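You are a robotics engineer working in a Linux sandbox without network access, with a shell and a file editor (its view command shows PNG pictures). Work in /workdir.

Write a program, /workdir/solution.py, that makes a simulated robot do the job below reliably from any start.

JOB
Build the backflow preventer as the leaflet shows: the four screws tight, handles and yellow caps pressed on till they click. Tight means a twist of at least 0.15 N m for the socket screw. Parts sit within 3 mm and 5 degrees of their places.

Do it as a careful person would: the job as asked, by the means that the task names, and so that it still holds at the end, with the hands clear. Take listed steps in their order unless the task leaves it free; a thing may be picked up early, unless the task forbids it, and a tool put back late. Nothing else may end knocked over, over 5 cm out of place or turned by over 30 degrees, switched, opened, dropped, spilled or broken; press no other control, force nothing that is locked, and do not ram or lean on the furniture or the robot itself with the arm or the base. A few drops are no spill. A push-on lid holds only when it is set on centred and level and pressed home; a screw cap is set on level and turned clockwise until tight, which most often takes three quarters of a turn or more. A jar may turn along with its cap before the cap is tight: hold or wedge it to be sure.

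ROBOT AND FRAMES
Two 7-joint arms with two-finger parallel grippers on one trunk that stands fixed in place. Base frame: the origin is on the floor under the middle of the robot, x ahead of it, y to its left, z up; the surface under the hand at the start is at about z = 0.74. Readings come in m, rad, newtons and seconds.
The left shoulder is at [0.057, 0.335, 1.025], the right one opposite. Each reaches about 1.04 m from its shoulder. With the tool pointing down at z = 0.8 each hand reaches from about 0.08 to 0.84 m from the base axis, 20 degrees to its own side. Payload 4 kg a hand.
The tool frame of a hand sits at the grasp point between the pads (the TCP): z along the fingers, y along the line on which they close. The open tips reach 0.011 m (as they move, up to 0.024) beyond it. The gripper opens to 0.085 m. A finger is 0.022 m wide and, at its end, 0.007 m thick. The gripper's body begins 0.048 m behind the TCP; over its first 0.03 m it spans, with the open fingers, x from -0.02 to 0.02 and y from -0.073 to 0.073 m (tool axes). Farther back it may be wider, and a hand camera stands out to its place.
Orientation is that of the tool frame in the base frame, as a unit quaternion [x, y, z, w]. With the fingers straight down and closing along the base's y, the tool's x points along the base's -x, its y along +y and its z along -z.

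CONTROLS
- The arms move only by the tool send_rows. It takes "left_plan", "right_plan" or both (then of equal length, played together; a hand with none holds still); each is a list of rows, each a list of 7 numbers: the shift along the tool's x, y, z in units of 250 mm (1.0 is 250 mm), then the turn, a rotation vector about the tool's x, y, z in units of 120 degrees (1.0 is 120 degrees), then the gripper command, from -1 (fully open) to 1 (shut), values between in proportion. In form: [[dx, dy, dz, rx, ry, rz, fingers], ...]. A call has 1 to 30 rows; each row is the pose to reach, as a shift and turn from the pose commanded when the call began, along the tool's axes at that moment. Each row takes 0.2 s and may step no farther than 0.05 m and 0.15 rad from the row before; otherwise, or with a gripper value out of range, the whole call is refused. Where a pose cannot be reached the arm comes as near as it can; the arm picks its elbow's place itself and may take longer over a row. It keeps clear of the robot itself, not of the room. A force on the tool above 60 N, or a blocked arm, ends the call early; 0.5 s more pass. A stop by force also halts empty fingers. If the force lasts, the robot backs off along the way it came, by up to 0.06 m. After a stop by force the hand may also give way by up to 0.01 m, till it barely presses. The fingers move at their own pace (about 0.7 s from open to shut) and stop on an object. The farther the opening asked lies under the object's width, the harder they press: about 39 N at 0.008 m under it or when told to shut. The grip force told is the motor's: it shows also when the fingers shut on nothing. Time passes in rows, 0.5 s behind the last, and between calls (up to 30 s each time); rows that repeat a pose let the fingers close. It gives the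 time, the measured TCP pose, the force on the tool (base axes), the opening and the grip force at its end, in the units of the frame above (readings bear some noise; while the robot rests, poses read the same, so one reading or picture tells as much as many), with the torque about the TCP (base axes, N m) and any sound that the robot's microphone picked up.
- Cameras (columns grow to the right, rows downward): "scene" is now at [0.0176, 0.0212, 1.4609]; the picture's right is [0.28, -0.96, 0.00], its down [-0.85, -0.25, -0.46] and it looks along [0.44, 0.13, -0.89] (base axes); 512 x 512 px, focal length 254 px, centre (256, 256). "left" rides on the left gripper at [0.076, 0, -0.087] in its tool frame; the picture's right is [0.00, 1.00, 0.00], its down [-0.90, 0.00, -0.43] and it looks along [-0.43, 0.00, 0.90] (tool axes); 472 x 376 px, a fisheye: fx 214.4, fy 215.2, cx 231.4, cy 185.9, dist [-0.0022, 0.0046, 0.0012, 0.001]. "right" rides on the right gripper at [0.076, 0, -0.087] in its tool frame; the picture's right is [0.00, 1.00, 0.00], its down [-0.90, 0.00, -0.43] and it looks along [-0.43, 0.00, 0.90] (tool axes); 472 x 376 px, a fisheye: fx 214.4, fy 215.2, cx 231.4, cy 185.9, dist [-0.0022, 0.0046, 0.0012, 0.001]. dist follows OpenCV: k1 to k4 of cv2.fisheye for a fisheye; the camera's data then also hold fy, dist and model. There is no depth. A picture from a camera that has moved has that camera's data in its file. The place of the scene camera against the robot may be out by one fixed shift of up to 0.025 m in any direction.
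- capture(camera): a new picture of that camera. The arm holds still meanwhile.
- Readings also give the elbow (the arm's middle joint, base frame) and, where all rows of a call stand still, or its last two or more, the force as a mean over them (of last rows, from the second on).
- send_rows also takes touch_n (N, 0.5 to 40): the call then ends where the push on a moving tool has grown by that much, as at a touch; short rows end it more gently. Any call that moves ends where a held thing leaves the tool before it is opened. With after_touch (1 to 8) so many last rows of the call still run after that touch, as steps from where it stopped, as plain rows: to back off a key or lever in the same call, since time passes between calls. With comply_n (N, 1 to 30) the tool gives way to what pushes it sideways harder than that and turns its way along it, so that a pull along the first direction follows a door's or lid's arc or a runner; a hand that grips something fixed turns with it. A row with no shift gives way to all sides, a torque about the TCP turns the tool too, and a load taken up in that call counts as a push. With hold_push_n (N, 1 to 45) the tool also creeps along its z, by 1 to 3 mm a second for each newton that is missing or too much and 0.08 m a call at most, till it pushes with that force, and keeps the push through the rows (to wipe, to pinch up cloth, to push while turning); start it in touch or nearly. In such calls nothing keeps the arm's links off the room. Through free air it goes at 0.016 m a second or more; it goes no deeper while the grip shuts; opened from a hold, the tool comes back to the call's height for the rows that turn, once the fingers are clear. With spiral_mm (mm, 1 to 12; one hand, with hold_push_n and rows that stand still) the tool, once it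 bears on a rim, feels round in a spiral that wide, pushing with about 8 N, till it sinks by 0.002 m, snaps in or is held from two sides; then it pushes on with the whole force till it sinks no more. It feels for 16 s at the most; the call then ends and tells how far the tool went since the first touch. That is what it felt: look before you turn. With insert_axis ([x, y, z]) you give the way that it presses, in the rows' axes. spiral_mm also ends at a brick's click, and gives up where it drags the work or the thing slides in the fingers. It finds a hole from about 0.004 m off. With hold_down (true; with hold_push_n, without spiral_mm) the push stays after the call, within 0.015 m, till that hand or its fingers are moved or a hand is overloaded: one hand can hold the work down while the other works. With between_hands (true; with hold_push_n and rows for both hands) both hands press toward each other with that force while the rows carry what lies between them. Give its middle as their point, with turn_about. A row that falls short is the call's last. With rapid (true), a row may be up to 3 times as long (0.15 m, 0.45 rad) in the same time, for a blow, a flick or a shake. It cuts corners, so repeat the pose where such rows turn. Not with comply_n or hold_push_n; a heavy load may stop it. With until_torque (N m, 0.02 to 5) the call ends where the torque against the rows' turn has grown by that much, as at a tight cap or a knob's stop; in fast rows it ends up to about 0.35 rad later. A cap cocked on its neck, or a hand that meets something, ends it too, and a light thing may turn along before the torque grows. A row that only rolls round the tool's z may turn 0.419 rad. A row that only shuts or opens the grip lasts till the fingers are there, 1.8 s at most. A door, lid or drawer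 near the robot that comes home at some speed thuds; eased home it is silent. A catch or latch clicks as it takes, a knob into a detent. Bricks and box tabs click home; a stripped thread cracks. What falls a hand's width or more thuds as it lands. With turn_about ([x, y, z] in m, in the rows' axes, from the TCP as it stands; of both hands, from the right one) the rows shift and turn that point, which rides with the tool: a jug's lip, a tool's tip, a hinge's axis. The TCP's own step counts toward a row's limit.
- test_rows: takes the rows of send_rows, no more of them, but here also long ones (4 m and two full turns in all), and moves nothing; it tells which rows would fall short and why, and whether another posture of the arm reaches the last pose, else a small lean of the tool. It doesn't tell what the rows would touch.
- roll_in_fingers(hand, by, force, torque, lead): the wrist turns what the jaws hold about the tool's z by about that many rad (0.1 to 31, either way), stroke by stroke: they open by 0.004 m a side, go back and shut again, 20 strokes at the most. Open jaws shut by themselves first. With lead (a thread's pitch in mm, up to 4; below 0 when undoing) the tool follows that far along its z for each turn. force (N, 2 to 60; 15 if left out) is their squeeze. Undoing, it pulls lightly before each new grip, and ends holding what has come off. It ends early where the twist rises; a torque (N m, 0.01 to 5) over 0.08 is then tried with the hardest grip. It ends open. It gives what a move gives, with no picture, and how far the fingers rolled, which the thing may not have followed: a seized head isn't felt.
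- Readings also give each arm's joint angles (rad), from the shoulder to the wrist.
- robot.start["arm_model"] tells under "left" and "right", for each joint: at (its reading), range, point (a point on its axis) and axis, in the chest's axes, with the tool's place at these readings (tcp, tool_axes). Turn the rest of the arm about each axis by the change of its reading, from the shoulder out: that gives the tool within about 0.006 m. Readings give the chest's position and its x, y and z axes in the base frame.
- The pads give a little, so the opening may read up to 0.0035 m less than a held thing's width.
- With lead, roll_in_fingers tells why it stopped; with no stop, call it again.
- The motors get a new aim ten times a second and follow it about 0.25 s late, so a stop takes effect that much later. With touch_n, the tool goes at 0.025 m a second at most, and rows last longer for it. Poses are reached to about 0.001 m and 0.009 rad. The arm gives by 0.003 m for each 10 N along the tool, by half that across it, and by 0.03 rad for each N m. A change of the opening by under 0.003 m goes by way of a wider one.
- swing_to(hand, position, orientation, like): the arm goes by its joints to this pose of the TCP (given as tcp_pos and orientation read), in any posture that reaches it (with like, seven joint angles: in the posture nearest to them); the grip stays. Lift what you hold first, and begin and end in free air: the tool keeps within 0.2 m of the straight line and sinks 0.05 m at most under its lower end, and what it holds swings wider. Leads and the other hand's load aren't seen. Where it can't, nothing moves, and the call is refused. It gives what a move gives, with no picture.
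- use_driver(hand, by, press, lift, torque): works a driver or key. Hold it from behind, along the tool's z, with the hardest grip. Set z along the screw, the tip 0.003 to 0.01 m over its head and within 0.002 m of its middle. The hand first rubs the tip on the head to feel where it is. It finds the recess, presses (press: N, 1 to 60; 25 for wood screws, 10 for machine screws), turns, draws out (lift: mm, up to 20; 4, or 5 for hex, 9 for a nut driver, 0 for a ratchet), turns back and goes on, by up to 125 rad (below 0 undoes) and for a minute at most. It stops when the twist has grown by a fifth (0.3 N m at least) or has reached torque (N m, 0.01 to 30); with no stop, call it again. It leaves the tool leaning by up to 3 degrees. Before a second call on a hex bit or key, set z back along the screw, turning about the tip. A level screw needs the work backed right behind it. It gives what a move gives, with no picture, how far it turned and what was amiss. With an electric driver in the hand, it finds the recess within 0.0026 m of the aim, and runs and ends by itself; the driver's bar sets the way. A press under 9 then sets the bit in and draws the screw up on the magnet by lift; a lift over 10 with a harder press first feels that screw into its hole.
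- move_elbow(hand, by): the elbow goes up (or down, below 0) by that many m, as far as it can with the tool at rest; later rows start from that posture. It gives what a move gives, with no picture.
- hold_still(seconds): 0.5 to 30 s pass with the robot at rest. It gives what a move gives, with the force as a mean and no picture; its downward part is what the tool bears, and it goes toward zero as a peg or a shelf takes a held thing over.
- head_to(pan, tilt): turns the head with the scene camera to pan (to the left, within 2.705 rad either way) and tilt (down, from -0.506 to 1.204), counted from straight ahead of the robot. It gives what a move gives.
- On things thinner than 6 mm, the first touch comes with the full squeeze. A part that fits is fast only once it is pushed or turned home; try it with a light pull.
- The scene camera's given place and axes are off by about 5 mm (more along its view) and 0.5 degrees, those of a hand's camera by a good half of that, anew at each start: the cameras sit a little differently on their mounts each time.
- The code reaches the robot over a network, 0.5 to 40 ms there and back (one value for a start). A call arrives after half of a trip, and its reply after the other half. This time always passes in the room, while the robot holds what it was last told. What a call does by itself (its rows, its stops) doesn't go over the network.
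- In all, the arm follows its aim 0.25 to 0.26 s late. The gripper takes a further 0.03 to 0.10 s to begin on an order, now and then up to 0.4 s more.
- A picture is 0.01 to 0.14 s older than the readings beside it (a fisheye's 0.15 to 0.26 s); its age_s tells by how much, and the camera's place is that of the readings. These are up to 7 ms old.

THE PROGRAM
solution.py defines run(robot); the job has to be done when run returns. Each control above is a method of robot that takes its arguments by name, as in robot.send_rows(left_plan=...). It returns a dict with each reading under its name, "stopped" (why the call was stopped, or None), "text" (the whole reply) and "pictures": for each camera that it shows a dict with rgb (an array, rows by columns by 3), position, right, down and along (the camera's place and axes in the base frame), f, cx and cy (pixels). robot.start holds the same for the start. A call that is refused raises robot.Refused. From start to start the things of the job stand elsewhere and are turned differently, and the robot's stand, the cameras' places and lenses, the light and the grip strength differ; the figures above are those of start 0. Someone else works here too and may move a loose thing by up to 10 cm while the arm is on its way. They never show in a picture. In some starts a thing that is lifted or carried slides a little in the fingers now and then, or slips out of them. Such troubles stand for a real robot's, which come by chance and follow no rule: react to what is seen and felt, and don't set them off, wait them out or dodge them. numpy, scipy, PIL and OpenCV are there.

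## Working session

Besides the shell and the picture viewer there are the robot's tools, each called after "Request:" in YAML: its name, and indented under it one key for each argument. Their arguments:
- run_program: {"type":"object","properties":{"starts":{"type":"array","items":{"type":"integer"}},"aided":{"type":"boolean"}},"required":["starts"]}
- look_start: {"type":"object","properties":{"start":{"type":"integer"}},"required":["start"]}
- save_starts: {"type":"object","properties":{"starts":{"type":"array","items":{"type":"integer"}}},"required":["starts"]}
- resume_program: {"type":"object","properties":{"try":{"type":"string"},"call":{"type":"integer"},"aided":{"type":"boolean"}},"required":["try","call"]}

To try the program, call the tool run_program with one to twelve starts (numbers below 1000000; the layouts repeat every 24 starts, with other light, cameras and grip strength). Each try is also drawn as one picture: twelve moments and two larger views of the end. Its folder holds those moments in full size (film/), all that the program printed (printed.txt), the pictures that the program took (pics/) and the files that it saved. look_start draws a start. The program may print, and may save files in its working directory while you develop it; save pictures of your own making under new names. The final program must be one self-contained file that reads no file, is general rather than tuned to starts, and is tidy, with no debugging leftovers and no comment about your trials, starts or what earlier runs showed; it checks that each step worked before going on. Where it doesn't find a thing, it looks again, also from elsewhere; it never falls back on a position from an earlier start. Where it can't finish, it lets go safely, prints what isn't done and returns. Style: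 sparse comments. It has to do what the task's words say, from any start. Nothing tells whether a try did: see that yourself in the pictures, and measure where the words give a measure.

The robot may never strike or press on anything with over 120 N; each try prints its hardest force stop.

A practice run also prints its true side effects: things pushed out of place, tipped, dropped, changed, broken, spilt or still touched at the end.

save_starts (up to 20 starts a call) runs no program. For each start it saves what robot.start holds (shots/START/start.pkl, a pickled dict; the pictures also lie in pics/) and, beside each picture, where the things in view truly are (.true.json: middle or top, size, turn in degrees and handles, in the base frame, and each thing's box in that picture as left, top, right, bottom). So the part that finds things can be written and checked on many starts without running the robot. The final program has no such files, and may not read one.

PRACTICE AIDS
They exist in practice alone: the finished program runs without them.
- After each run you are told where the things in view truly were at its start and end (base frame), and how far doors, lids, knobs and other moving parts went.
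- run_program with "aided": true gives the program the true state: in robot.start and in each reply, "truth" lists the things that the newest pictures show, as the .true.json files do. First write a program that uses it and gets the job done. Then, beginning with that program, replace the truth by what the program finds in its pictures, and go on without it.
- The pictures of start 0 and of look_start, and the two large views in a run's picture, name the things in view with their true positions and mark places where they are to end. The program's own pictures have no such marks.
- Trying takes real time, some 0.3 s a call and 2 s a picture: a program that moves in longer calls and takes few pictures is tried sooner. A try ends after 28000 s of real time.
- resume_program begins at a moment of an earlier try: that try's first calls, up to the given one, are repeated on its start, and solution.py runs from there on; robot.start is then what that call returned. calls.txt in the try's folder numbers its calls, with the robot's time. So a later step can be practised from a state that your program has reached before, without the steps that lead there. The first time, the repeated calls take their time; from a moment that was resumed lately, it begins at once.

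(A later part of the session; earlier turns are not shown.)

```bash
cd /workdir; wc -l src/*.py; cat src/a_geometry.py src/b_models.py
```

```text
  159 src/a_geometry.py
   29 src/b_models.py
  169 src/c_vision.py
  194 src/d_arm.py
  266 src/e_finding.py
  134 src/f_planning.py
  444 src/g_job.py
 1395 total
"""Builds the backflow preventer. Lengths are in mm, angles in rad, forces in N."""
import math
from collections import defaultdict
from dataclasses import dataclass, replace
from itertools import islice, product

import cv2
import numpy as np
from scipy import ndimage
from scipy.optimize import least_squares, linear_sum_assignment
from scipy.spatial.transform import Rotation

PI = math.pi
UP = np.array([0.0, 0.0, 1.0])
TABLE = 740.0
FLANGE_HEIGHT = 60.0
LEAFLET_LEAN = 0.61


class Failed(Exception):
    """A step did not work."""


# ---------------------------------------------------------------- frames

def frame(position=(0, 0, 0), axes=np.eye(3)):
    pose = np.eye(4)
    pose[:3, :3], pose[:3, 3] = axes, position
    return pose


def spin(x=0.0, y=0.0, z=0.0):
    return frame(axes=Rotation.from_rotvec([x, y, z]).as_matrix())


def at(x=0.0, y=0.0, z=0.0, yaw=0.0):
    c, s = math.cos(yaw), math.sin(yaw)
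    return np.array([[c, -s, 0, x], [s, c, 0, y], [0, 0, 1, z], [0, 0, 0, 1.0]])


def inverse(pose):
    return frame(-pose[:3, 3] @ pose[:3, :3], pose[:3, :3].T)


def apply(pose, points):
    return np.asarray(points, float) @ pose[:3, :3].T + pose[:3, 3]


def shifted(pose, by):
    return frame(pose[:3, 3] + by, pose[:3, :3])


def wrapped(angle):
    return (angle + PI) % (2 * PI) - PI


def heading(pose):
    return math.atan2(-pose[0, 1], pose[1, 1])


def angle_between(a, b):
    return math.acos(np.clip((np.sum(a[:3, :3] * b[:3, :3]) - 1) / 2, -1, 1))


def distance(a, b):
    return float(np.linalg.norm(a[:3, 3] - b[:3, 3]))


# ---------------------------------------------------------------- shapes

def disc(radius, low, high, x=0, y=0):
    return x, y, radius, radius, radius, low, high


def slab(half_x, half_y, low, high, x=0, y=0, corner=0):
    return x, y, half_x, half_y, corner, low, high


def rim(x, y, half_x, half_y, corner, z, step):
    """Points and tangents along a level rectangle with rounded corners."""
    points, tangents = [], []
    for k, (sx, sy) in enumerate(((1, 1), (-1, 1), (-1, -1), (1, -1))):
        centre = np.array([x + sx * (half_x - corner), y + sy * (half_y - corner), z])
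        count = math.ceil(corner * PI / 2 / step)
        for a in (k + (np.arange(count) + 0.5) / max(count, 1)) * PI / 2:
            points.append(centre + corner * np.array([math.cos(a), math.sin(a), 0]))
            tangents.append([-math.sin(a), math.cos(a), 0])
        a, length = (k + 1) * PI / 2, 2 * ((half_x, half_y)[k % 2] - corner)
        out, along = np.array([math.cos(a), math.sin(a), 0]), np.array([-math.sin(a), math.cos(a), 0])
        count = math.ceil(length / step)
        for s in (np.arange(count) + 0.5) / max(count, 1) * length:
            points.append(centre + corner * out + s * along)
            tangents.append(along)
    return np.array(points), np.array(tangents)


class Shape:
    """A union of upright prisms. Holes are circles (x, y, radius, z) on their faces."""

    def __init__(self, prisms, holes=(), step=2.0):
        self.prisms, self.holes, self.step = np.array(prisms, float), list(holes), step
        self._rims, self._widths = None, {}

    def signed_distance(self, points):
        x, y, half_x, half_y, corner, low, high = self.prisms.T
        dx = np.abs(points[..., :1] - x) - half_x + corner
        dy = np.abs(points[..., 1:2] - y) - half_y + corner
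        side = np.hypot(np.maximum(dx, 0), np.maximum(dy, 0)) + np.minimum(np.maximum(dx, dy), 0) - corner
        end = np.maximum(low - points[..., 2:], points[..., 2:] - high)
        return (np.hypot(np.maximum(side, 0), np.maximum(end, 0)) + np.minimum(np.maximum(side, end), 0)).min(-1)

    def may_be_near(self, columns, limit):
        """A quick test of points, given as columns, against the shape's width at their height."""
        x, y, half_x, half_y, _, low, high = self.prisms.T
        base = low.min() - limit - 2
        if limit not in self._widths:
            levels = np.arange(base, high.max() + limit + 4)[:, None]
            there = (levels > low - limit - 1) & (levels < high + limit)
            self._widths[limit] = [((np.abs(middle) + half + limit) * there).max(1).astype(np.float32)
                                   for middle, half in ((x, half_x), (y, half_y))]
        wide, deep = (widths.take((columns[2] - base).astype(int), mode="clip") for widths in self._widths[limit])
        return (np.abs(columns[0]) < wide) & (np.abs(columns[1]) < deep)

    def hides(self, points, eye):
        """Which points the shape covers as seen from eye."""
        rays = eye - points
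        rays /= np.linalg.norm(rays, axis=1, keepdims=True)
        reach = 1.2 * 1.28 ** np.arange(19)
        return (self.signed_distance(points[:, None] + reach[:, None] * rays[:, None]) < -0.05).any(1)

    def outline(self, eye):
        """Points and tangents of the edges that show from eye."""
        if self._rims is None:
            self._rims = [rim(*p[:5], z, self.step) for p in self.prisms for z in p[5:]]
            self._rims += [rim(x, y, r, r, r, z, self.step) for x, y, r, z in self.holes]
        pieces = list(self._rims)
        for x, y, half_x, half_y, radius, low, high in self.prisms:
            way = eye[:2] - (x, y)
            if half_x == half_y == radius < np.linalg.norm(way):
                z = np.arange(low + 1, high - 0.5, self.step)
                for sign in (-1, 1):
                    a = math.atan2(way[1], way[0]) + sign * math.acos(radius / np.linalg.norm(way))
                    foot = (x + radius * math.cos(a), y + radius * math.sin(a), 0)
                    pieces.append((foot + z[:, None] * UP, np.tile(UP, (len(z), 1))))
        points, tangents = (np.vstack(p) for p in zip(*pieces))
        seen = (self.signed_distance(points) > -0.05) & ~self.hides(points, eye)
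        return points[seen], tangents[seen]

    def surface(self, step=3.0):
        rings = []
        for x, y, half_x, half_y, corner, low, high in self.prisms:
            ring = rim(x, y, half_x, half_y, corner, 0, step)[0]
            ring = np.vstack([ring, [(x + a * half_x, y + b * half_y, 0) for a in (-1, 1) for b in (-1, 1)
                                     if not corner] or ring[:1]])
            rings += [ring + z * UP for z in np.linspace(low, high, 2 + int((high - low) / step / 1.5))]
            for share in np.arange(0, 1, 2 * step / min(half_x, half_y)):
                rings.append((ring[::2] - (x, y, 0)) * share + (x, y, high))
        points = np.vstack(rings)
        return points[self.signed_distance(points) > -0.5]


BORES = [(0, -21), (0, 21)]
SCREW_HOLES = [(-18, 58), (18, -58), (18, 58), (-18, -58)]
STEMS = [(0, -130), (0, 130)]
COCKS = [(0, -90), (0, 90), (-50, 0)]


def plate_holes(radius, z, places):
    return [(x, y, radius, z) for x, y in places]


FLANGE = Shape([slab(28, 69, -0.1, 0, corner=9)], plate_holes(15.7, 0, BORES) + plate_holes(4, 0, SCREW_HOLES), 3)
BODY = Shape([slab(28, 69, -10, 0, corner=9), slab(22, 43, -60, -10), slab(14, 185, -47, -17),
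              slab(14, 7, -37, -23, x=-36), disc(6.5, -38, -12, -50, 0)]
             + [disc(8.5, -17, -4, x, y) for x, y in COCKS] + [disc(5, -4, 7, x, y) for x, y in COCKS]
             + [p for _, y in STEMS for p in (slab(18, 27, -50, -14, y=y), disc(9, -14, -4, y=y),
                                              slab(4, 4, -4, 7, y=y), slab(18, 8, -60, -14, y=y * 1.28),
                                              slab(31, 8, -60, -55, y=y * 1.28))])
SEAT = Shape([disc(15.5, 0, 19.5)], [(0, 0, 9, 19.5)])
POPPET = Shape([disc(7.6, 0, 12.4), disc(13, 12.4, 15.2), disc(7.4, 15.2, 31.8)])
GASKET = Shape([slab(27.9, 69, 0, 3.2, corner=9.5)],
               plate_holes(16, 3.2, BORES) + plate_holes(4.8, 3.2, SCREW_HOLES), 3)
COVER = Shape([slab(28, 69, 0, 7, corner=9)] + [disc(8.7, 6, 13.3, x, y) for x, y in SCREW_HOLES]
              + [disc(19.2, 6, 31, x, y) for x, y in BORES], plate_holes(4.8, 13.3, SCREW_HOLES), 3)
SCREW = Shape([disc(4, 0, 25.3), disc(6.5, 25.3, 33)], [(0, 0, 3.3, 33)], 1.5)
HANDLE = Shape([disc(9, 0, 18.3), slab(3.4, 26.4, 2.3, 16.5)])
CAP = Shape([disc(7.3, 0, 13), disc(8, 13, 15.6)], step=1.5)
BODY_POINTS = BODY.surface()
```

```bash
cd /workdir; cat src/d_arm.py
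```

```text
# ---------------------------------------------------------------- arms

UPPER_ARM, FOREARM, WRIST = 420.8, 314.5, 309.6
CAMERA = np.array([76.3, 0.0, -86.6])
TCP_IN_CAMERA = np.array([0.0, 31.6, 111.0])
OPEN = 85.0


def tool(position, yaw, tilt=0.0):
    """A hand pose with a level closing line. At yaw 0 the camera is on the robot's side."""
    return at(*position, yaw) @ spin(y=PI - tilt)


def fingertip(gap):
    """How far the fingers reach beyond the TCP."""
    return float(np.interp(gap, (0, 15, 31, 44, 56, 70, 85), (23.9, 24.1, 23.4, 21.9, 19.6, 16, 11)))


def jaws(gap):
    tip, half = fingertip(gap), gap / 2
    prisms = [slab(20, 38, -80, -48)]
    for side in (-1, 1):
        prisms += [slab(11, 3.5, tip - 40, tip, y=side * (half + 3.5)),
                   slab(11, 6.4, tip - 40, tip - 7, y=side * (half + 6.4)),
                   slab(12.5, 11, tip - 44, tip - 39, y=side * (half + 11)),
                   slab(14, 15, tip - 48, tip - 43, y=side * (half + 15)),
                   slab(14, 17.5, tip - 56, tip - 47, y=side * (half + 17.5)),
                   slab(19.5, 9, -60, tip - 55, y=side * (half * 0.6 + 10)),
                   slab(14, 13, -100, tip - 56, y=side * (half * 0.45 + 44))]
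    return prisms


def hand_shape(gap):
    return Shape(jaws(gap) + [disc(40, -160, -78), disc(48, -360, -160), slab(30, 15, -135, -83, x=67),
                              slab(14, 22, -122, -83, x=-43), slab(15, 44, -170, -140, x=63)])


def hand_view(picture, pose, gap, mount):
    """The camera is placed from the tool's reading, so that both hands see in one frame."""
    axes = np.array([picture[k] for k in ("right", "down", "along")]).T
    view = View(dict(picture, position=(pose[:3, 3] - axes @ TCP_IN_CAMERA) / 1000), mount)
    return view.block(Shape(jaws(gap)), pose)


def between(start, end, step=40.0, turn=None, turn_step=0.13):
    """Poses from start (left out) to end, turning about the vertical by turn, else the short way round."""
    turn = wrapped(heading(end) - heading(start)) if turn is None else turn
    rest = Rotation.from_matrix((inverse(start) @ at(yaw=-turn) @ end)[:3, :3]).as_rotvec()
    count = max(1, math.ceil(distance(start, end) / step), math.ceil(math.hypot(turn, *rest) / turn_step))
    return [frame(start[:3, 3] + s * (end - start)[:3, 3], (at(yaw=s * turn) @ start @ spin(*s * rest))[:3, :3])
            for s in np.arange(1, count + 1) / count]


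class Arm:
    def __init__(self, robot, side):
        self.robot, self.side, self.sign = robot, side, 1 if side == "left" else -1
        points = robot.start["arm_model"][side]["point"]
        self.shoulder = 1000 * (np.array([*points[0][:2], points[1][2]]) + robot.start["chest position"])
        self.mount = np.zeros(6)
        self.command = -1.0
        self.read(robot.start)

    def read(self, reply):
        self.reply, self.stopped = reply, reply["stopped"]
        self.pose = frame(1000 * np.array(reply[self.side + "_tcp_pos"]),
                          Rotation.from_quat(reply[self.side + "_orientation"]).as_matrix())
        self.gap = 1000 * reply[self.side + "_finger_gap"]
        self.joints = np.array(reply[self.side + "_joint angles"])
        self.elbow = 1000 * np.array(reply[self.side + "_elbow"])
        self.force = np.array(reply.get(self.side + "_mean force", reply[self.side + "_ft_force"]))

    def look(self):
        picture = self.robot.capture(camera=self.side)["pictures"][self.side]
        return hand_view(picture, self.pose, self.gap, self.mount)

    def ring(self, pose):
        """The wrist as seen from the shoulder, and the level distances at which it may be."""
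        wrist = pose[:3, 3] - WRIST * pose[:3, 2] - self.shoulder
        return wrist, max(255, 135 + 0.75 * wrist[2]), math.sqrt(max(724 ** 2 - wrist[2] ** 2, 0))

    def spare_reach(self, pose):
        wrist, near, far = self.ring(pose)
        return min(math.hypot(*wrist[:2]) - near, far - math.hypot(*wrist[:2]))

    def pulled_in(self, pose):
        wrist, near, far = self.ring(pose)
        level = math.hypot(*wrist[:2])
        return shifted(pose, wrist * (1, 1, 0) * (np.clip(level, near + 0.1, far - 0.1) / level - 1))

    def top_elbow(self, pose):
        wrist = self.ring(pose)[0]
        span = np.linalg.norm(wrist)
        along = (UPPER_ARM ** 2 - FOREARM ** 2 + span ** 2) / (2 * span)
        up = UP - wrist * wrist[2] / span ** 2
        return wrist * along / span + up / np.linalg.norm(up) * math.sqrt(max(UPPER_ARM ** 2 - along ** 2, 0))

    def spare_turn(self, pose):
        """How far the wrist's joints are from their stops when the elbow is up."""
        forearm = (self.ring(pose)[0] - self.top_elbow(pose)) @ pose[:3, :3] / FOREARM
        bend = math.acos(np.clip(forearm[2], -1, 1))
        return min(abs(math.atan2(forearm[1], -forearm[0])), 3 * (2.04 - bend), 2 * bend)

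    def rows(self, poses):
        steps = [inverse(self.pose) @ pose for pose in poses]
        return [[*(step[:3, 3] / 250), *(Rotation.from_matrix(step[:3, :3]).as_rotvec() / math.radians(120))]
                for step in steps]

    def send(self, rows, **options):
        plan = [[*map(float, row), self.command] for row in rows]
        self.read(self.robot.send_rows(**{self.side + "_plan": plan}, **options))

    def follow(self, poses, settle=2, **options):
        """Goes through the poses; any stop that was not asked for is a failure."""
        poses = [p for a, b in zip([self.pose] + poses, poses) for p in between(a, b, 46, turn_step=0.14)]
        while poses:
            some, poses = between(self.pose, poses[0], 48, turn_step=0.145) + poses[1:20], poses[20:]
            self.send(self.rows(some + some[-1:] * (0 if poses else settle)), **options)
            if self.stopped and not options:
                raise Failed(f"the {self.side} arm was stopped: {self.stopped}")
            if self.stopped:
                return
            if distance(self.pose, some[-1]) > 12 or angle_between(self.pose, some[-1]) > 0.06:
                raise Failed(f"the {self.side} arm fell short")

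    def move(self, pose, step=40.0, **options):
        self.follow(between(self.pose, pose, step), **options)

    def align(self, pose, point=(0, 0, 0), tolerance=0.35):
        """Brings a point that rides with the tool exactly to where pose puts it."""
        for attempt in range(7):
            error = apply(pose, point) - apply(self.pose, point)
            if math.hypot(*error[:2]) < tolerance + 0.03 * attempt and abs(error[2]) < 0.8 \
                    and angle_between(self.pose, pose) < 0.012:
                return
            aim = pose if angle_between(self.pose, pose) > 0.006 else self.pose
            self.move(shifted(aim, apply(self.pose, point) - apply(aim, point) + error * (0.7 if attempt else 1)),
                      settle=0)

    def across(self, goal):
        """The direct way to goal within reach, turning the way round that suits the wrist."""
        short = wrapped(heading(goal) - heading(self.pose))
        ways = [[self.pulled_in(pose) for pose in between(self.pose, goal, turn=turn)]
                for turn in (short, short - math.copysign(2 * PI, short))]
        return max(ways, key=lambda way: min(0.45, *map(self.spare_turn, way)))

    def glide(self, goal):
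        self.follow(self.across(self.pulled_in(goal)))
        self.raise_elbow()

    def level(self, height, step=12.0, settle=0):
        """Up or down to this height, as straight as the reach allows."""
        goal = shifted(self.pose, (height - self.pose[2, 3]) * UP)
        self.follow([self.pulled_in(pose) for pose in between(self.pose, goal, step)], settle)

    def aim_fingers(self, gap):
        self.command = float(np.clip(1 - 2 * gap / OPEN, -1, 1))

    def fingers(self, gap):
        self.aim_fingers(gap)
        self.send([[0] * 6])

    def roll(self, angle, advance=0.0, **options):
        count = math.ceil(abs(angle) / 0.4)
        self.send([[0, 0, s * advance / 250, 0, 0, s * angle / math.radians(120)]
                   for s in np.arange(1, count + 1) / count], **options)

    def relax(self):
        """Gives way until the tool bears next to nothing."""
        for _ in range(3):
            self.read(self.robot.hold_still(seconds=0.5))
            if np.linalg.norm(self.force) < 2.5:
                return
            self.send(self.rows([shifted(self.pose, self.force * (0.15, 0.15, 0.3))]))

    def swing(self, pose, joints):
        self.read(self.robot.swing_to(hand=self.side, position=list(map(float, pose[:3, 3] / 1000)), like=joints,
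                                      orientation=list(map(float, Rotation.from_matrix(pose[:3, :3]).as_quat()))))

    def raise_elbow(self):
        missing = self.shoulder[2] + self.top_elbow(self.pose)[2] - self.elbow[2]
        if missing > 12:
            self.read(self.robot.move_elbow(hand=self.side, by=float(missing - 2) / 1000))

    def azimuth(self, point):
        return math.atan2(point[1] - self.shoulder[1], point[0] - self.shoulder[0])

    def rest_pose(self):
        return tool((400, 580 * self.sign, 1000), PI + 0.63 * self.sign)

    def unfold(self):
        """From any posture in free air to the rest pose, with the elbow up."""
        self.swing(self.rest_pose(), [-0.63, 0.32, 0, 1.55, 0, 1.27, 0])
```

```bash
cd /workdir; cat src/g_job.py
```

```text
# ---------------------------------------------------------------- the job

CRUISE = 150.0
PITCH = 1.25
STROKE = 4.2
SEATED = -8.5
TIGHT = 0.25
SEARCH = [(0, 0, 0)] * 2 + [(radius * math.cos(a), radius * math.sin(a), 0)
                            for radius, count in ((0.8, 5), (1.5, 8), (2.3, 11)) for a in 2 * PI * np.arange(count) / count]


class Missing(Failed):
    """A part is not where it was seen."""


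class Job:
    def __init__(self, robot):
        self.robot = robot
        self.arms = [Arm(robot, "left"), Arm(robot, "right")]
        self.arm = self.carried = None
        self.body = self.leaflet = None
        self.loose, self.fitted = [], []
        self.clutter = np.zeros((0, 3))

    # -- moving about

    @property
    def table(self):
        return self.body @ at(z=-FLANGE_HEIGHT)

    def rise(self, below=25.0):
        """Lifts the hand till what reaches this far under the TCP is above everything on the bench."""
        height = self.table[2, 3] + CRUISE + below
        if self.arm.pose[2, 3] < height - 5:
            self.arm.level(height, 18)

    def use(self, arm):
        if self.arm not in (arm, None):
            self.rise()
            self.arm.glide(self.arm.rest_pose())
        self.arm = arm

    def travel(self, arm, goal, below=25.0):
        self.use(arm)
        self.rise(below)
        high = shifted(goal, max(self.table[2, 3] + CRUISE + below - goal[2, 3], 0) * UP)
        arm.follow(arm.across(arm.pulled_in(high)), settle=0)
        arm.raise_elbow()
        arm.follow([arm.pulled_in(pose) for pose in between(high, goal, 12)])

    # -- looking

    def view_from(self, arm, pose):
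        self.use(arm)
        arm.glide(self.body @ pose)
        return arm.look()

    def sweep(self, arm, offset=0):
        """Pictures of the whole bench: its front, the body and what lies behind it."""
        rows = [y + offset for y in (170, -20, -220)][::arm.sign]
        spots = ([(-210, y, 190, -0.15) for y in rows] + [(-70, y, 190, -0.2) for y in rows[::-1]]
                 + [(-30, side * 110 * arm.sign - 20 + offset, 200, -0.55) for side in (1, -1)])
        arm.aim_fingers(OPEN)
        return [self.view_from(arm, tool(spot[:3], PI, spot[3]) @ frame(-CAMERA)) for spot in spots]

    def circle(self, arm):
        """Pictures of the flange from all sides."""
        ahead = arm.azimuth(self.body[:3, 3]) - heading(self.body)
        spots = ((180, -0.3, -30, -90, 75), (250, 0, -10, -20, 55), (180, -0.1, -35, 0, 55), (110, 0, -10, 10, 55),
                 (50, 0, -10, -10, 60), (140, -0.2, -25, 90, 75), (180, -0.2, -150, 100, 150))
        return [self.view_from(arm, tool((x, y * arm.sign, z), ahead + math.radians(yaw) * arm.sign, tilt))
                for yaw, tilt, x, y, z in spots]

    def spot_body(self):
        for head in (None, (0.0, 0.9), (0.5, 0.9), (-0.5, 0.9)):
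            if head:
                self.robot.head_to(pan=head[0], tilt=head[1])
            score, self.body = find_body(View(self.robot.capture(camera="scene")["pictures"]["scene"]))
            log('body', '%.2f' % score, self.body[:3, 3])  #D
            if score > 0.15:
                return
        raise Failed("the body was not found")

    def survey(self):
        for arm in self.arms:
            arm.move(shifted(arm.pose, (-60, 0, 40)))
            arm.unfold()
        self.spot_body()
        first, second = sorted(self.arms, key=lambda arm: np.linalg.norm(arm.shoulder - self.body[:3, 3]))
        for offset in (0, 40, -40):
            views = self.sweep(first, offset)
            score, body = find_flange(views[3:], self.body)
            log('flange', '%.2f' % score, body[:3, 3])  #D
            if score > 0.15:
                break
        else:
            raise Failed("the body's flange was not found")
        self.body = body
        close = self.circle(first)
        self.body = calibrate(views[3:] + close, self.body, first.mount, [10, 10, 5, 0.05])
        others = self.circle(second)
        calibrate(others, self.body, second.mount, [0.5, 0.5, 0.5, 0.005])
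        log('calibrated', self.body[:3, 3], '%.2f' % np.degrees(heading(self.body)), first.mount * [1, 1, 1, 1e3, 1e3, 1e3], second.mount * [1, 1, 1, 1e3, 1e3, 1e3])  #D
        if abs(self.table[2, 3] - TABLE) < 3:
            self.body[2, 3] = TABLE + FLANGE_HEIGHT
        foot = find_leaflet(views[3:], self.body)[1]
        self.leaflet = plane(foot @ spin(y=LEAFLET_LEAN - PI / 2) @ at(165, 0), 165, 300, 7).reshape(-1, 3)
        self.take_stock(views + close + others[-1:])

    def built(self):
        return [(BODY, self.body)] + [(part.kind.shape, part.pose) for part in self.fitted]

    def open_places(self, kind):
        places = [self.body @ at(x, y, kind.home) for x, y in kind.places]
        return [place for place in places
                if not any(part.kind is kind and distance(part.pose, place) < 12 for part in self.fitted)]

    def take_stock(self, views):
        area = self.table @ at(-90, -70)
        for view, (shape, pose) in product(views, self.built()):
            view.block(shape, pose)
        self.loose = find_parts(views, area, {kind: len(self.open_places(kind)) for kind in KINDS.values()})
        for view, part in product(views, self.loose):
            view.block(part.kind.shape, part.pose)
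        self.clutter = find_clutter(views, area)

    def surroundings(self, centre, without=None):
        known = [apply(self.body, BODY_POINTS), self.leaflet]
        known += [part.points for part in self.loose + self.fitted if part is not without]
        return Surroundings(np.vstack(known), self.clutter, centre[:3, 3])

    # -- choosing

    def grasps(self, part, *choices, without=None):
        return grasps(self.arms, part, self.body, self.surroundings(part.pose, without or part), *choices)

    def plan(self, kind):
        """The next part of this kind, where it goes (None: out of its corner) and how."""
        parts, places = [part for part in self.loose if part.kind is kind], self.open_places(kind)
        if not parts:
            raise Missing(f"no {kind.name} was found")
        puts = [releases(self.arms, kind, place, self.surroundings(place)) for place in places]
        options = [[combine(picks, put, self.arm) for put in puts] for picks in map(self.grasps, parts)]
        costs = np.minimum([[option.cost for option in row] for row in options], 30)
        i, j = min(zip(*linear_sum_assignment(costs)), key=lambda pair: costs[pair])
        part = parts[i]
        if costs[i, j] < 10:
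            return part, places[j], options[i][j]
        picks = self.grasps(part, ALL_GRIPS, (14, 7))
        ranked = sorted(picks, key=lambda key: picks[key].cost + awkwardness(key[1]))
        grips = sorted({*PLAIN_GRIPS, *(key[1] for key in ranked[:16] if picks[key].cost < math.inf)})
        puts = [releases(self.arms, kind, place, self.surroundings(place), grips) for place in places]
        choices = [(place, combine(picks, put, self.arm)) for place, put in zip(places, puts)]
        if not kind.rest and cheapest(option for _, option in choices).cost > 12:
            choices += self.relays(part, grips, picks, puts)
            if cheapest(picks.values()).cost > 10:
                drag = best_drag(self.arms, part, self.surroundings(part.pose, part))
                choices.append((None, replace(drag, cost=drag.cost + (18 if kind.points[:, 2].max() < 25 else 60))))
        place, option = min(choices, key=lambda choice: choice[1].cost)
        if option.cost == math.inf:
            raise Failed(f"no hand can take a {kind.name} to its place")
        return part, place, option

    def relays(self, part, grips, picks, puts):
        """Free spots on the bench where a hand can leave the part for a better grip."""
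        kind, around = part.kind, self.surroundings(self.table @ at(-160, 0), part)
        spots = [self.table @ at(x, y) for x, y in product(range(-260, -80, 25), range(-125, 126, 25))]
        spots.sort(key=lambda spot: abs(spot[1, 3]) + abs(spot[0, 3] - 450))
        free = (spot for spot in spots if min(around.clearances(Shape([disc(30, 0, 80)]), spot, 10)) > 3)
        choices = []
        for spot, yaw in product(islice(free, 0, 6, 2), [0] if kind.round else np.arange(6) * PI / 6):
            there = self.grasps(Part(kind, spot @ at(yaw=yaw)), grips, without=part)
            first = combine(picks, there, self.arm, 0.3)
            second = cheapest(combine(there, put, first.arm) for put in puts)
            choices.append((spot @ at(yaw=yaw), replace(first, cost=first.cost + second.cost + 3)))
        return choices

    # -- one part

    def look_closely(self, arm, part):
        """Finds the part anew in a picture from close by."""
        kind, view = part.kind, arm.look()
        score, pose = refine([view], kind, part.pose, (6, 4, 3, 2, 1.5), self.built())
        log('   close look', '%.2f' % score, (pose - part.pose)[:2, 3], '%.1f' % np.degrees(heading(pose) - heading(part.pose)))  #D
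        if score < 0.25 or distance(pose, part.pose) > 4:
            raise Missing(f"the {kind.name} is not where it was")
        moved, part.pose = pose @ inverse(part.pose), pose
        return moved

    def reach_in(self, arm, pose):
        """Advances the fingers gently; what stops them is kept in mind."""
        arm.move(pose, 5, touch_n=5, settle=0)
        if arm.stopped:
            tips = [(0, side * (arm.gap / 2 + 4), fingertip(arm.gap)) for side in (-1, 1)]
            self.clutter = np.vstack([self.clutter, apply(arm.pose, tips)])
            arm.move(arm.pose @ at(z=-30), 8)
            raise Failed("something is in the fingers' way")

    def pick(self, part, option):
        """Grips and lifts the part and returns its pose in the hand."""
        kind, arm = part.kind, option.arm
        self.use(arm)
        arm.aim_fingers(option.opening)
        self.travel(arm, option.grasp @ at(z=-LOOK_BACK))
        grasp = self.look_closely(arm, part) @ option.grasp
        self.reach_in(arm, grasp)
        arm.align(grasp, (0, 0, 20), 0.8)
        arm.fingers(0)
        if not -4.5 < arm.gap - kind.width < 2:
            arm.fingers(option.opening)
            arm.move(grasp @ at(z=-LOOK_BACK), 8)
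            raise Missing(f"the fingers missed the {kind.name}")
        held = inverse(arm.pose) @ part.pose
        held[1, 3] = 0
        self.loose.remove(part)
        self.carried = part, held
        if kind.rest:
            self.clutter = np.vstack([self.clutter, part.points])
        self.in_hand(arm, kind, held)  #D
        lifted = shifted(arm.pose, 3 * UP)
        arm.follow([lifted] + between(lifted, grasp @ at(z=-LOOK_BACK), 8), 0)
        return held

    def in_hand(self, arm, kind, held):
        """The part's pose in the hand, as a new picture shows it."""
        view, pads = arm.look(), at(z=fingertip(kind.width) - 5)

        def slid(x, z, turn):
            return at(x, 0, z) @ pads @ spin(y=turn) @ inverse(pads) @ held

        numbers = fit([view], kind.shape, lambda n: arm.pose @ slid(*n), [2, 3, 0.1], (4, 3, 2, 1.5))
        log('   in hand', kind.name, 'perp %.1f' % (numbers[:2] @ (0.82, 0.58)), numbers[:2], '%.1f deg' % np.degrees(numbers[2]), 'score %.2f %.2f' % (likeness([view], kind, arm.pose @ held)[0], likeness([view], kind, arm.pose @ slid(*numbers))[0]), 'gap %.1f' % arm.gap)  #D
        return held

    def carry(self, place, lift):
        """Takes the held part to lift above place; returns the tool's pose that has it in place."""
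        (part, held), arm = self.carried, self.arm
        release = place @ inverse(held)
        self.travel(arm, shifted(release, lift * UP), release[2, 3] - place[2, 3])
        if arm.gap < part.kind.width - 5:
            raise Missing(f"the {part.kind.name} slipped out")
        self.in_hand(arm, part.kind, held)
        return release

    def release(self):
        arm, kind = self.arm, self.carried[0].kind
        arm.relax()
        arm.fingers(kind.width + 7)
        self.carried = None
        arm.level(arm.pose[2, 3] + 45, 6, 2)

    def set_down(self, place):
        part = self.carried[0]
        self.arm.move(shifted(self.carry(place, 20), -3 * UP), 2, touch_n=4, settle=0)
        part.pose = place
        self.loose.append(part)
        self.release()

    def insert(self, place):
        """Lowers the held part home, feeling round for the way wherever it meets a rim."""
        (part, held), arm = self.carried, self.arm
        kind = part.kind
        release = self.carry(place, kind.hover + 8)

        def height():
            return (arm.pose @ held)[2, 3] - place[2, 3]

        def push(line, start, end, force):
            lifts = np.linspace(start, end, math.ceil((start - end) / 1.5) + 1)
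            arm.follow([shifted(line, lift * UP) for lift in lifts], 1, touch_n=force)
            log('   push %.1f' % height(), ((arm.pose @ held) - place)[:2, 3], arm.force, 'CLICK' * ('click' in arm.reply['text']))  #D
            if arm.gap < kind.width - 5:
                raise Missing(f"the {kind.name} slipped out")

        arm.move(shifted(release, (kind.entry + 2) * UP), 5, touch_n=5, settle=0)
        barrier = max(kind.entry, height() - 2.5)
        for aside in SEARCH:
            line = shifted(release, aside)
            push(line, barrier + 1.5, barrier - 2.4, 4)
            if height() < barrier - 1.2:
                push(line, height() - 1, -5, 15 if kind.clicks else 6)
                if height() < 1:
                    return
                barrier = height()
            elif height() > barrier + 0.7:
                barrier = height()
        raise Failed(f"the {kind.name} does not go in")

    def drag(self, part, option):
        arm = option.arm
        self.use(arm)
        arm.aim_fingers(0)
        self.travel(arm, option.grasp @ at(z=-LOOK_BACK))
        press = self.look_closely(arm, part) @ option.grasp
        self.reach_in(arm, shifted(press, 3 * UP))
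        arm.move(shifted(press, -3 * UP), 1, touch_n=4, settle=0)
        shift = (option.release - option.grasp)[:3, 3]
        down = shifted(press, (arm.pose[2, 3] - press[2, 3] - 1.3) * UP)
        arm.follow([down] + between(down, shifted(down, shift), 3), 0)
        arm.level(arm.pose[2, 3] + 6)
        arm.move(arm.pose @ at(z=-LOOK_BACK), 10)
        views = [arm.look()]
        found = [refine(views, part.kind, pose, others=self.built())
                 for pose in propose(views, part.kind, shifted(part.pose, 0.7 * shift), 30, 30, 3)]
        score, pose = max(found, key=lambda pair: pair[0], default=(0, None))
        if score < 0.25:
            raise Missing(f"the {part.kind.name} is not where it was drawn")
        log('   dragged', '%.2f' % score, shift, (pose - part.pose)[:2, 3])  #D
        part.pose = pose

    def inspect(self, views, part):
        """How well the views show the part in its place, and how far above that it is."""
        others = [(shape, pose) for shape, pose in self.built() if pose is not part.pose]
        numbers = fit(views, part.kind.shape, lambda n: part.pose @ at(*n), [0.3, 0.3, 4, 0.03], (5, 3, 2, 1.5), others)
        score = likeness(views, part.kind, part.pose @ at(*numbers), others)[0]
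        log('   inspect', part.kind.name, '%.2f' % score, numbers[:3], '%.1f deg' % np.degrees(numbers[3]))  #D
        return score, numbers[2]

    def advance(self, kind):
        """Takes one part of this kind a step nearer to its place."""
        part, place, option = self.plan(kind)
        log('PLAN', kind.name, option.arm.side, 'cost %.1f' % option.cost, 'tilt %.2f' % math.acos(min(1, -option.grasp[2, 2])), 'open %.0f' % (option.opening - kind.width), (inverse(self.body) @ part.pose)[:3, 3], '->', place if place is None else (inverse(self.body) @ place)[:3, 3])  #D
        if place is None:
            return self.drag(part, option)
        held = self.pick(part, option)
        turn = heading(option.release @ held) - heading(place)
        place = place @ at(yaw=turn if kind.round else PI * round(turn / PI))
        if place[2, 3] < self.table[2, 3] + 1:
            return self.set_down(place)
        self.insert(place)
        self.release()
        part.pose = place
        self.inspect([self.arm.look()], part)
        self.fitted.append(part)

    def let_go(self):
        """Puts back what the hand still holds."""
        if self.carried and self.arm.gap > self.carried[0].kind.width - 5:
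            self.set_down(self.carried[0].pose)
        self.carried = None
        self.rise()

    def fit_all(self, kind):
        troubles = 0
        for _ in range(5 * len(kind.places) + 4):
            if not self.open_places(kind):
                return
            try:
                self.advance(kind)
            except Failed as trouble:
                log('TROUBLE', trouble)  #D
                troubles += 1
                if troubles > 3:
                    raise
                self.let_go()
                if isinstance(trouble, Missing):
                    self.take_stock(self.sweep(self.arm, (0, 40, -40)[troubles % 3]))
        raise Failed(f"a {kind.name} could not be fitted")

    # -- screws

    def driving_pose(self, screw):
        """The arm that stands straightest over the screw, and its pose at mid-stroke about the head."""
        head = apply(screw.pose, (0, 0, 29))
        for tilt in np.arange(0, 0.4, 0.02):
            poses = {arm: tool(head, arm.azimuth(head) + PI, -tilt) @ at(z=-20.5) for arm in self.arms}
            able = [arm for arm in self.arms if arm.spare_reach(shifted(poses[arm], 12 * UP)) > 0]
            if able:
                arm = self.arm if self.arm in able else max(able, key=lambda a: a.spare_reach(poses[a]))
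                return arm, poses[arm]
        raise Failed("a screw is out of reach")

    def screw_rise(self, arm, screw):
        """Measures how far the screw still stands above its seat."""
        arm.send([[0] * 6])
        rise = self.inspect([arm.look()], screw)[1]
        return screw.pose[2, 3] + rise - self.body[2, 3] - SEATED

    def run_down(self, screw):
        arm, pose = self.driving_pose(screw)
        log('RUN DOWN', arm.side, 'tilt %.2f' % math.acos(-pose[2, 2]), pose[:3, 3])  #D
        self.use(arm)
        arm.aim_fingers(20)
        self.travel(arm, shifted(pose @ spin(z=-STROKE / 2), 12 * UP))
        lead, seat = PITCH * STROKE / (2 * PI), self.body[2, 3] + SEATED
        for stroke in range(16):
            start = self.driving_pose(screw)[1] @ spin(z=-STROKE / 2)
            if not stroke:
                arm.move(start, 4, touch_n=5, settle=0)
            arm.align(start, (0, 0, 20), 0.8)
            arm.fingers(0)
            arm.roll(STROKE, lead, until_torque=0.1)
            snug = arm.stopped
            screw.pose[2, 3] = max(screw.pose[2, 3] - lead, seat)
            arm.fingers(20)
            if snug or stroke > 7:
                rise = self.screw_rise(arm, screw)
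                log('   rise %.1f' % rise, snug)  #D
                if snug and rise < 1.2:
                    screw.pose[2, 3] = seat
                    return
            turned = Rotation.from_matrix((inverse(start) @ arm.pose)[:3, :3]).as_rotvec()[2]
            arm.roll(-((turned + 0.5) % (2 * PI) - 0.5))

    def tighten(self, screw):
        arm, pose = self.driving_pose(screw)
        self.use(arm)
        arm.aim_fingers(20)
        start = pose @ spin(z=-1.0)
        self.travel(arm, shifted(start, 12 * UP))
        arm.move(start, 4, touch_n=5, settle=0)
        arm.align(start, (0, 0, 20), 0.6)
        for torque in (TIGHT, TIGHT, 0.2):
            arm.read(self.robot.roll_in_fingers(hand=arm.side, by=3, force=40, torque=torque, lead=PITCH))
            if "torque asked" in arm.reply["text"]:
                log('   tight; rise %.1f' % self.screw_rise(arm, screw))  #D
                return
        raise Failed("a screw did not come tight")

    def build(self):
        self.survey()
        for kind in KINDS.values():
            try:  #D
                self.fit_all(kind)
            except Failed as trouble:  #D
                print('GAVE UP', trouble); log('GAVE UP', trouble); self.let_go()  #D
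                if kind.name in ('seat', 'poppet', 'gasket', 'cover'): continue  #D
            if kind.name == 'screw' and len(self.open_places(kind)) > 2: continue  #D
            if kind.name == "screw":
                screws = [min((part for part in self.fitted if part.kind is kind),
                              key=lambda part: distance(part.pose, self.body @ at(*hole))) for hole in SCREW_HOLES]
                for step, screw in product((self.run_down, self.tighten), screws):
                    step(screw)
        self.use(None)


def run(robot):
    job = Job(robot)
    try:
        job.build()
    except Failed as trouble:
        print("Not done:", trouble)
```

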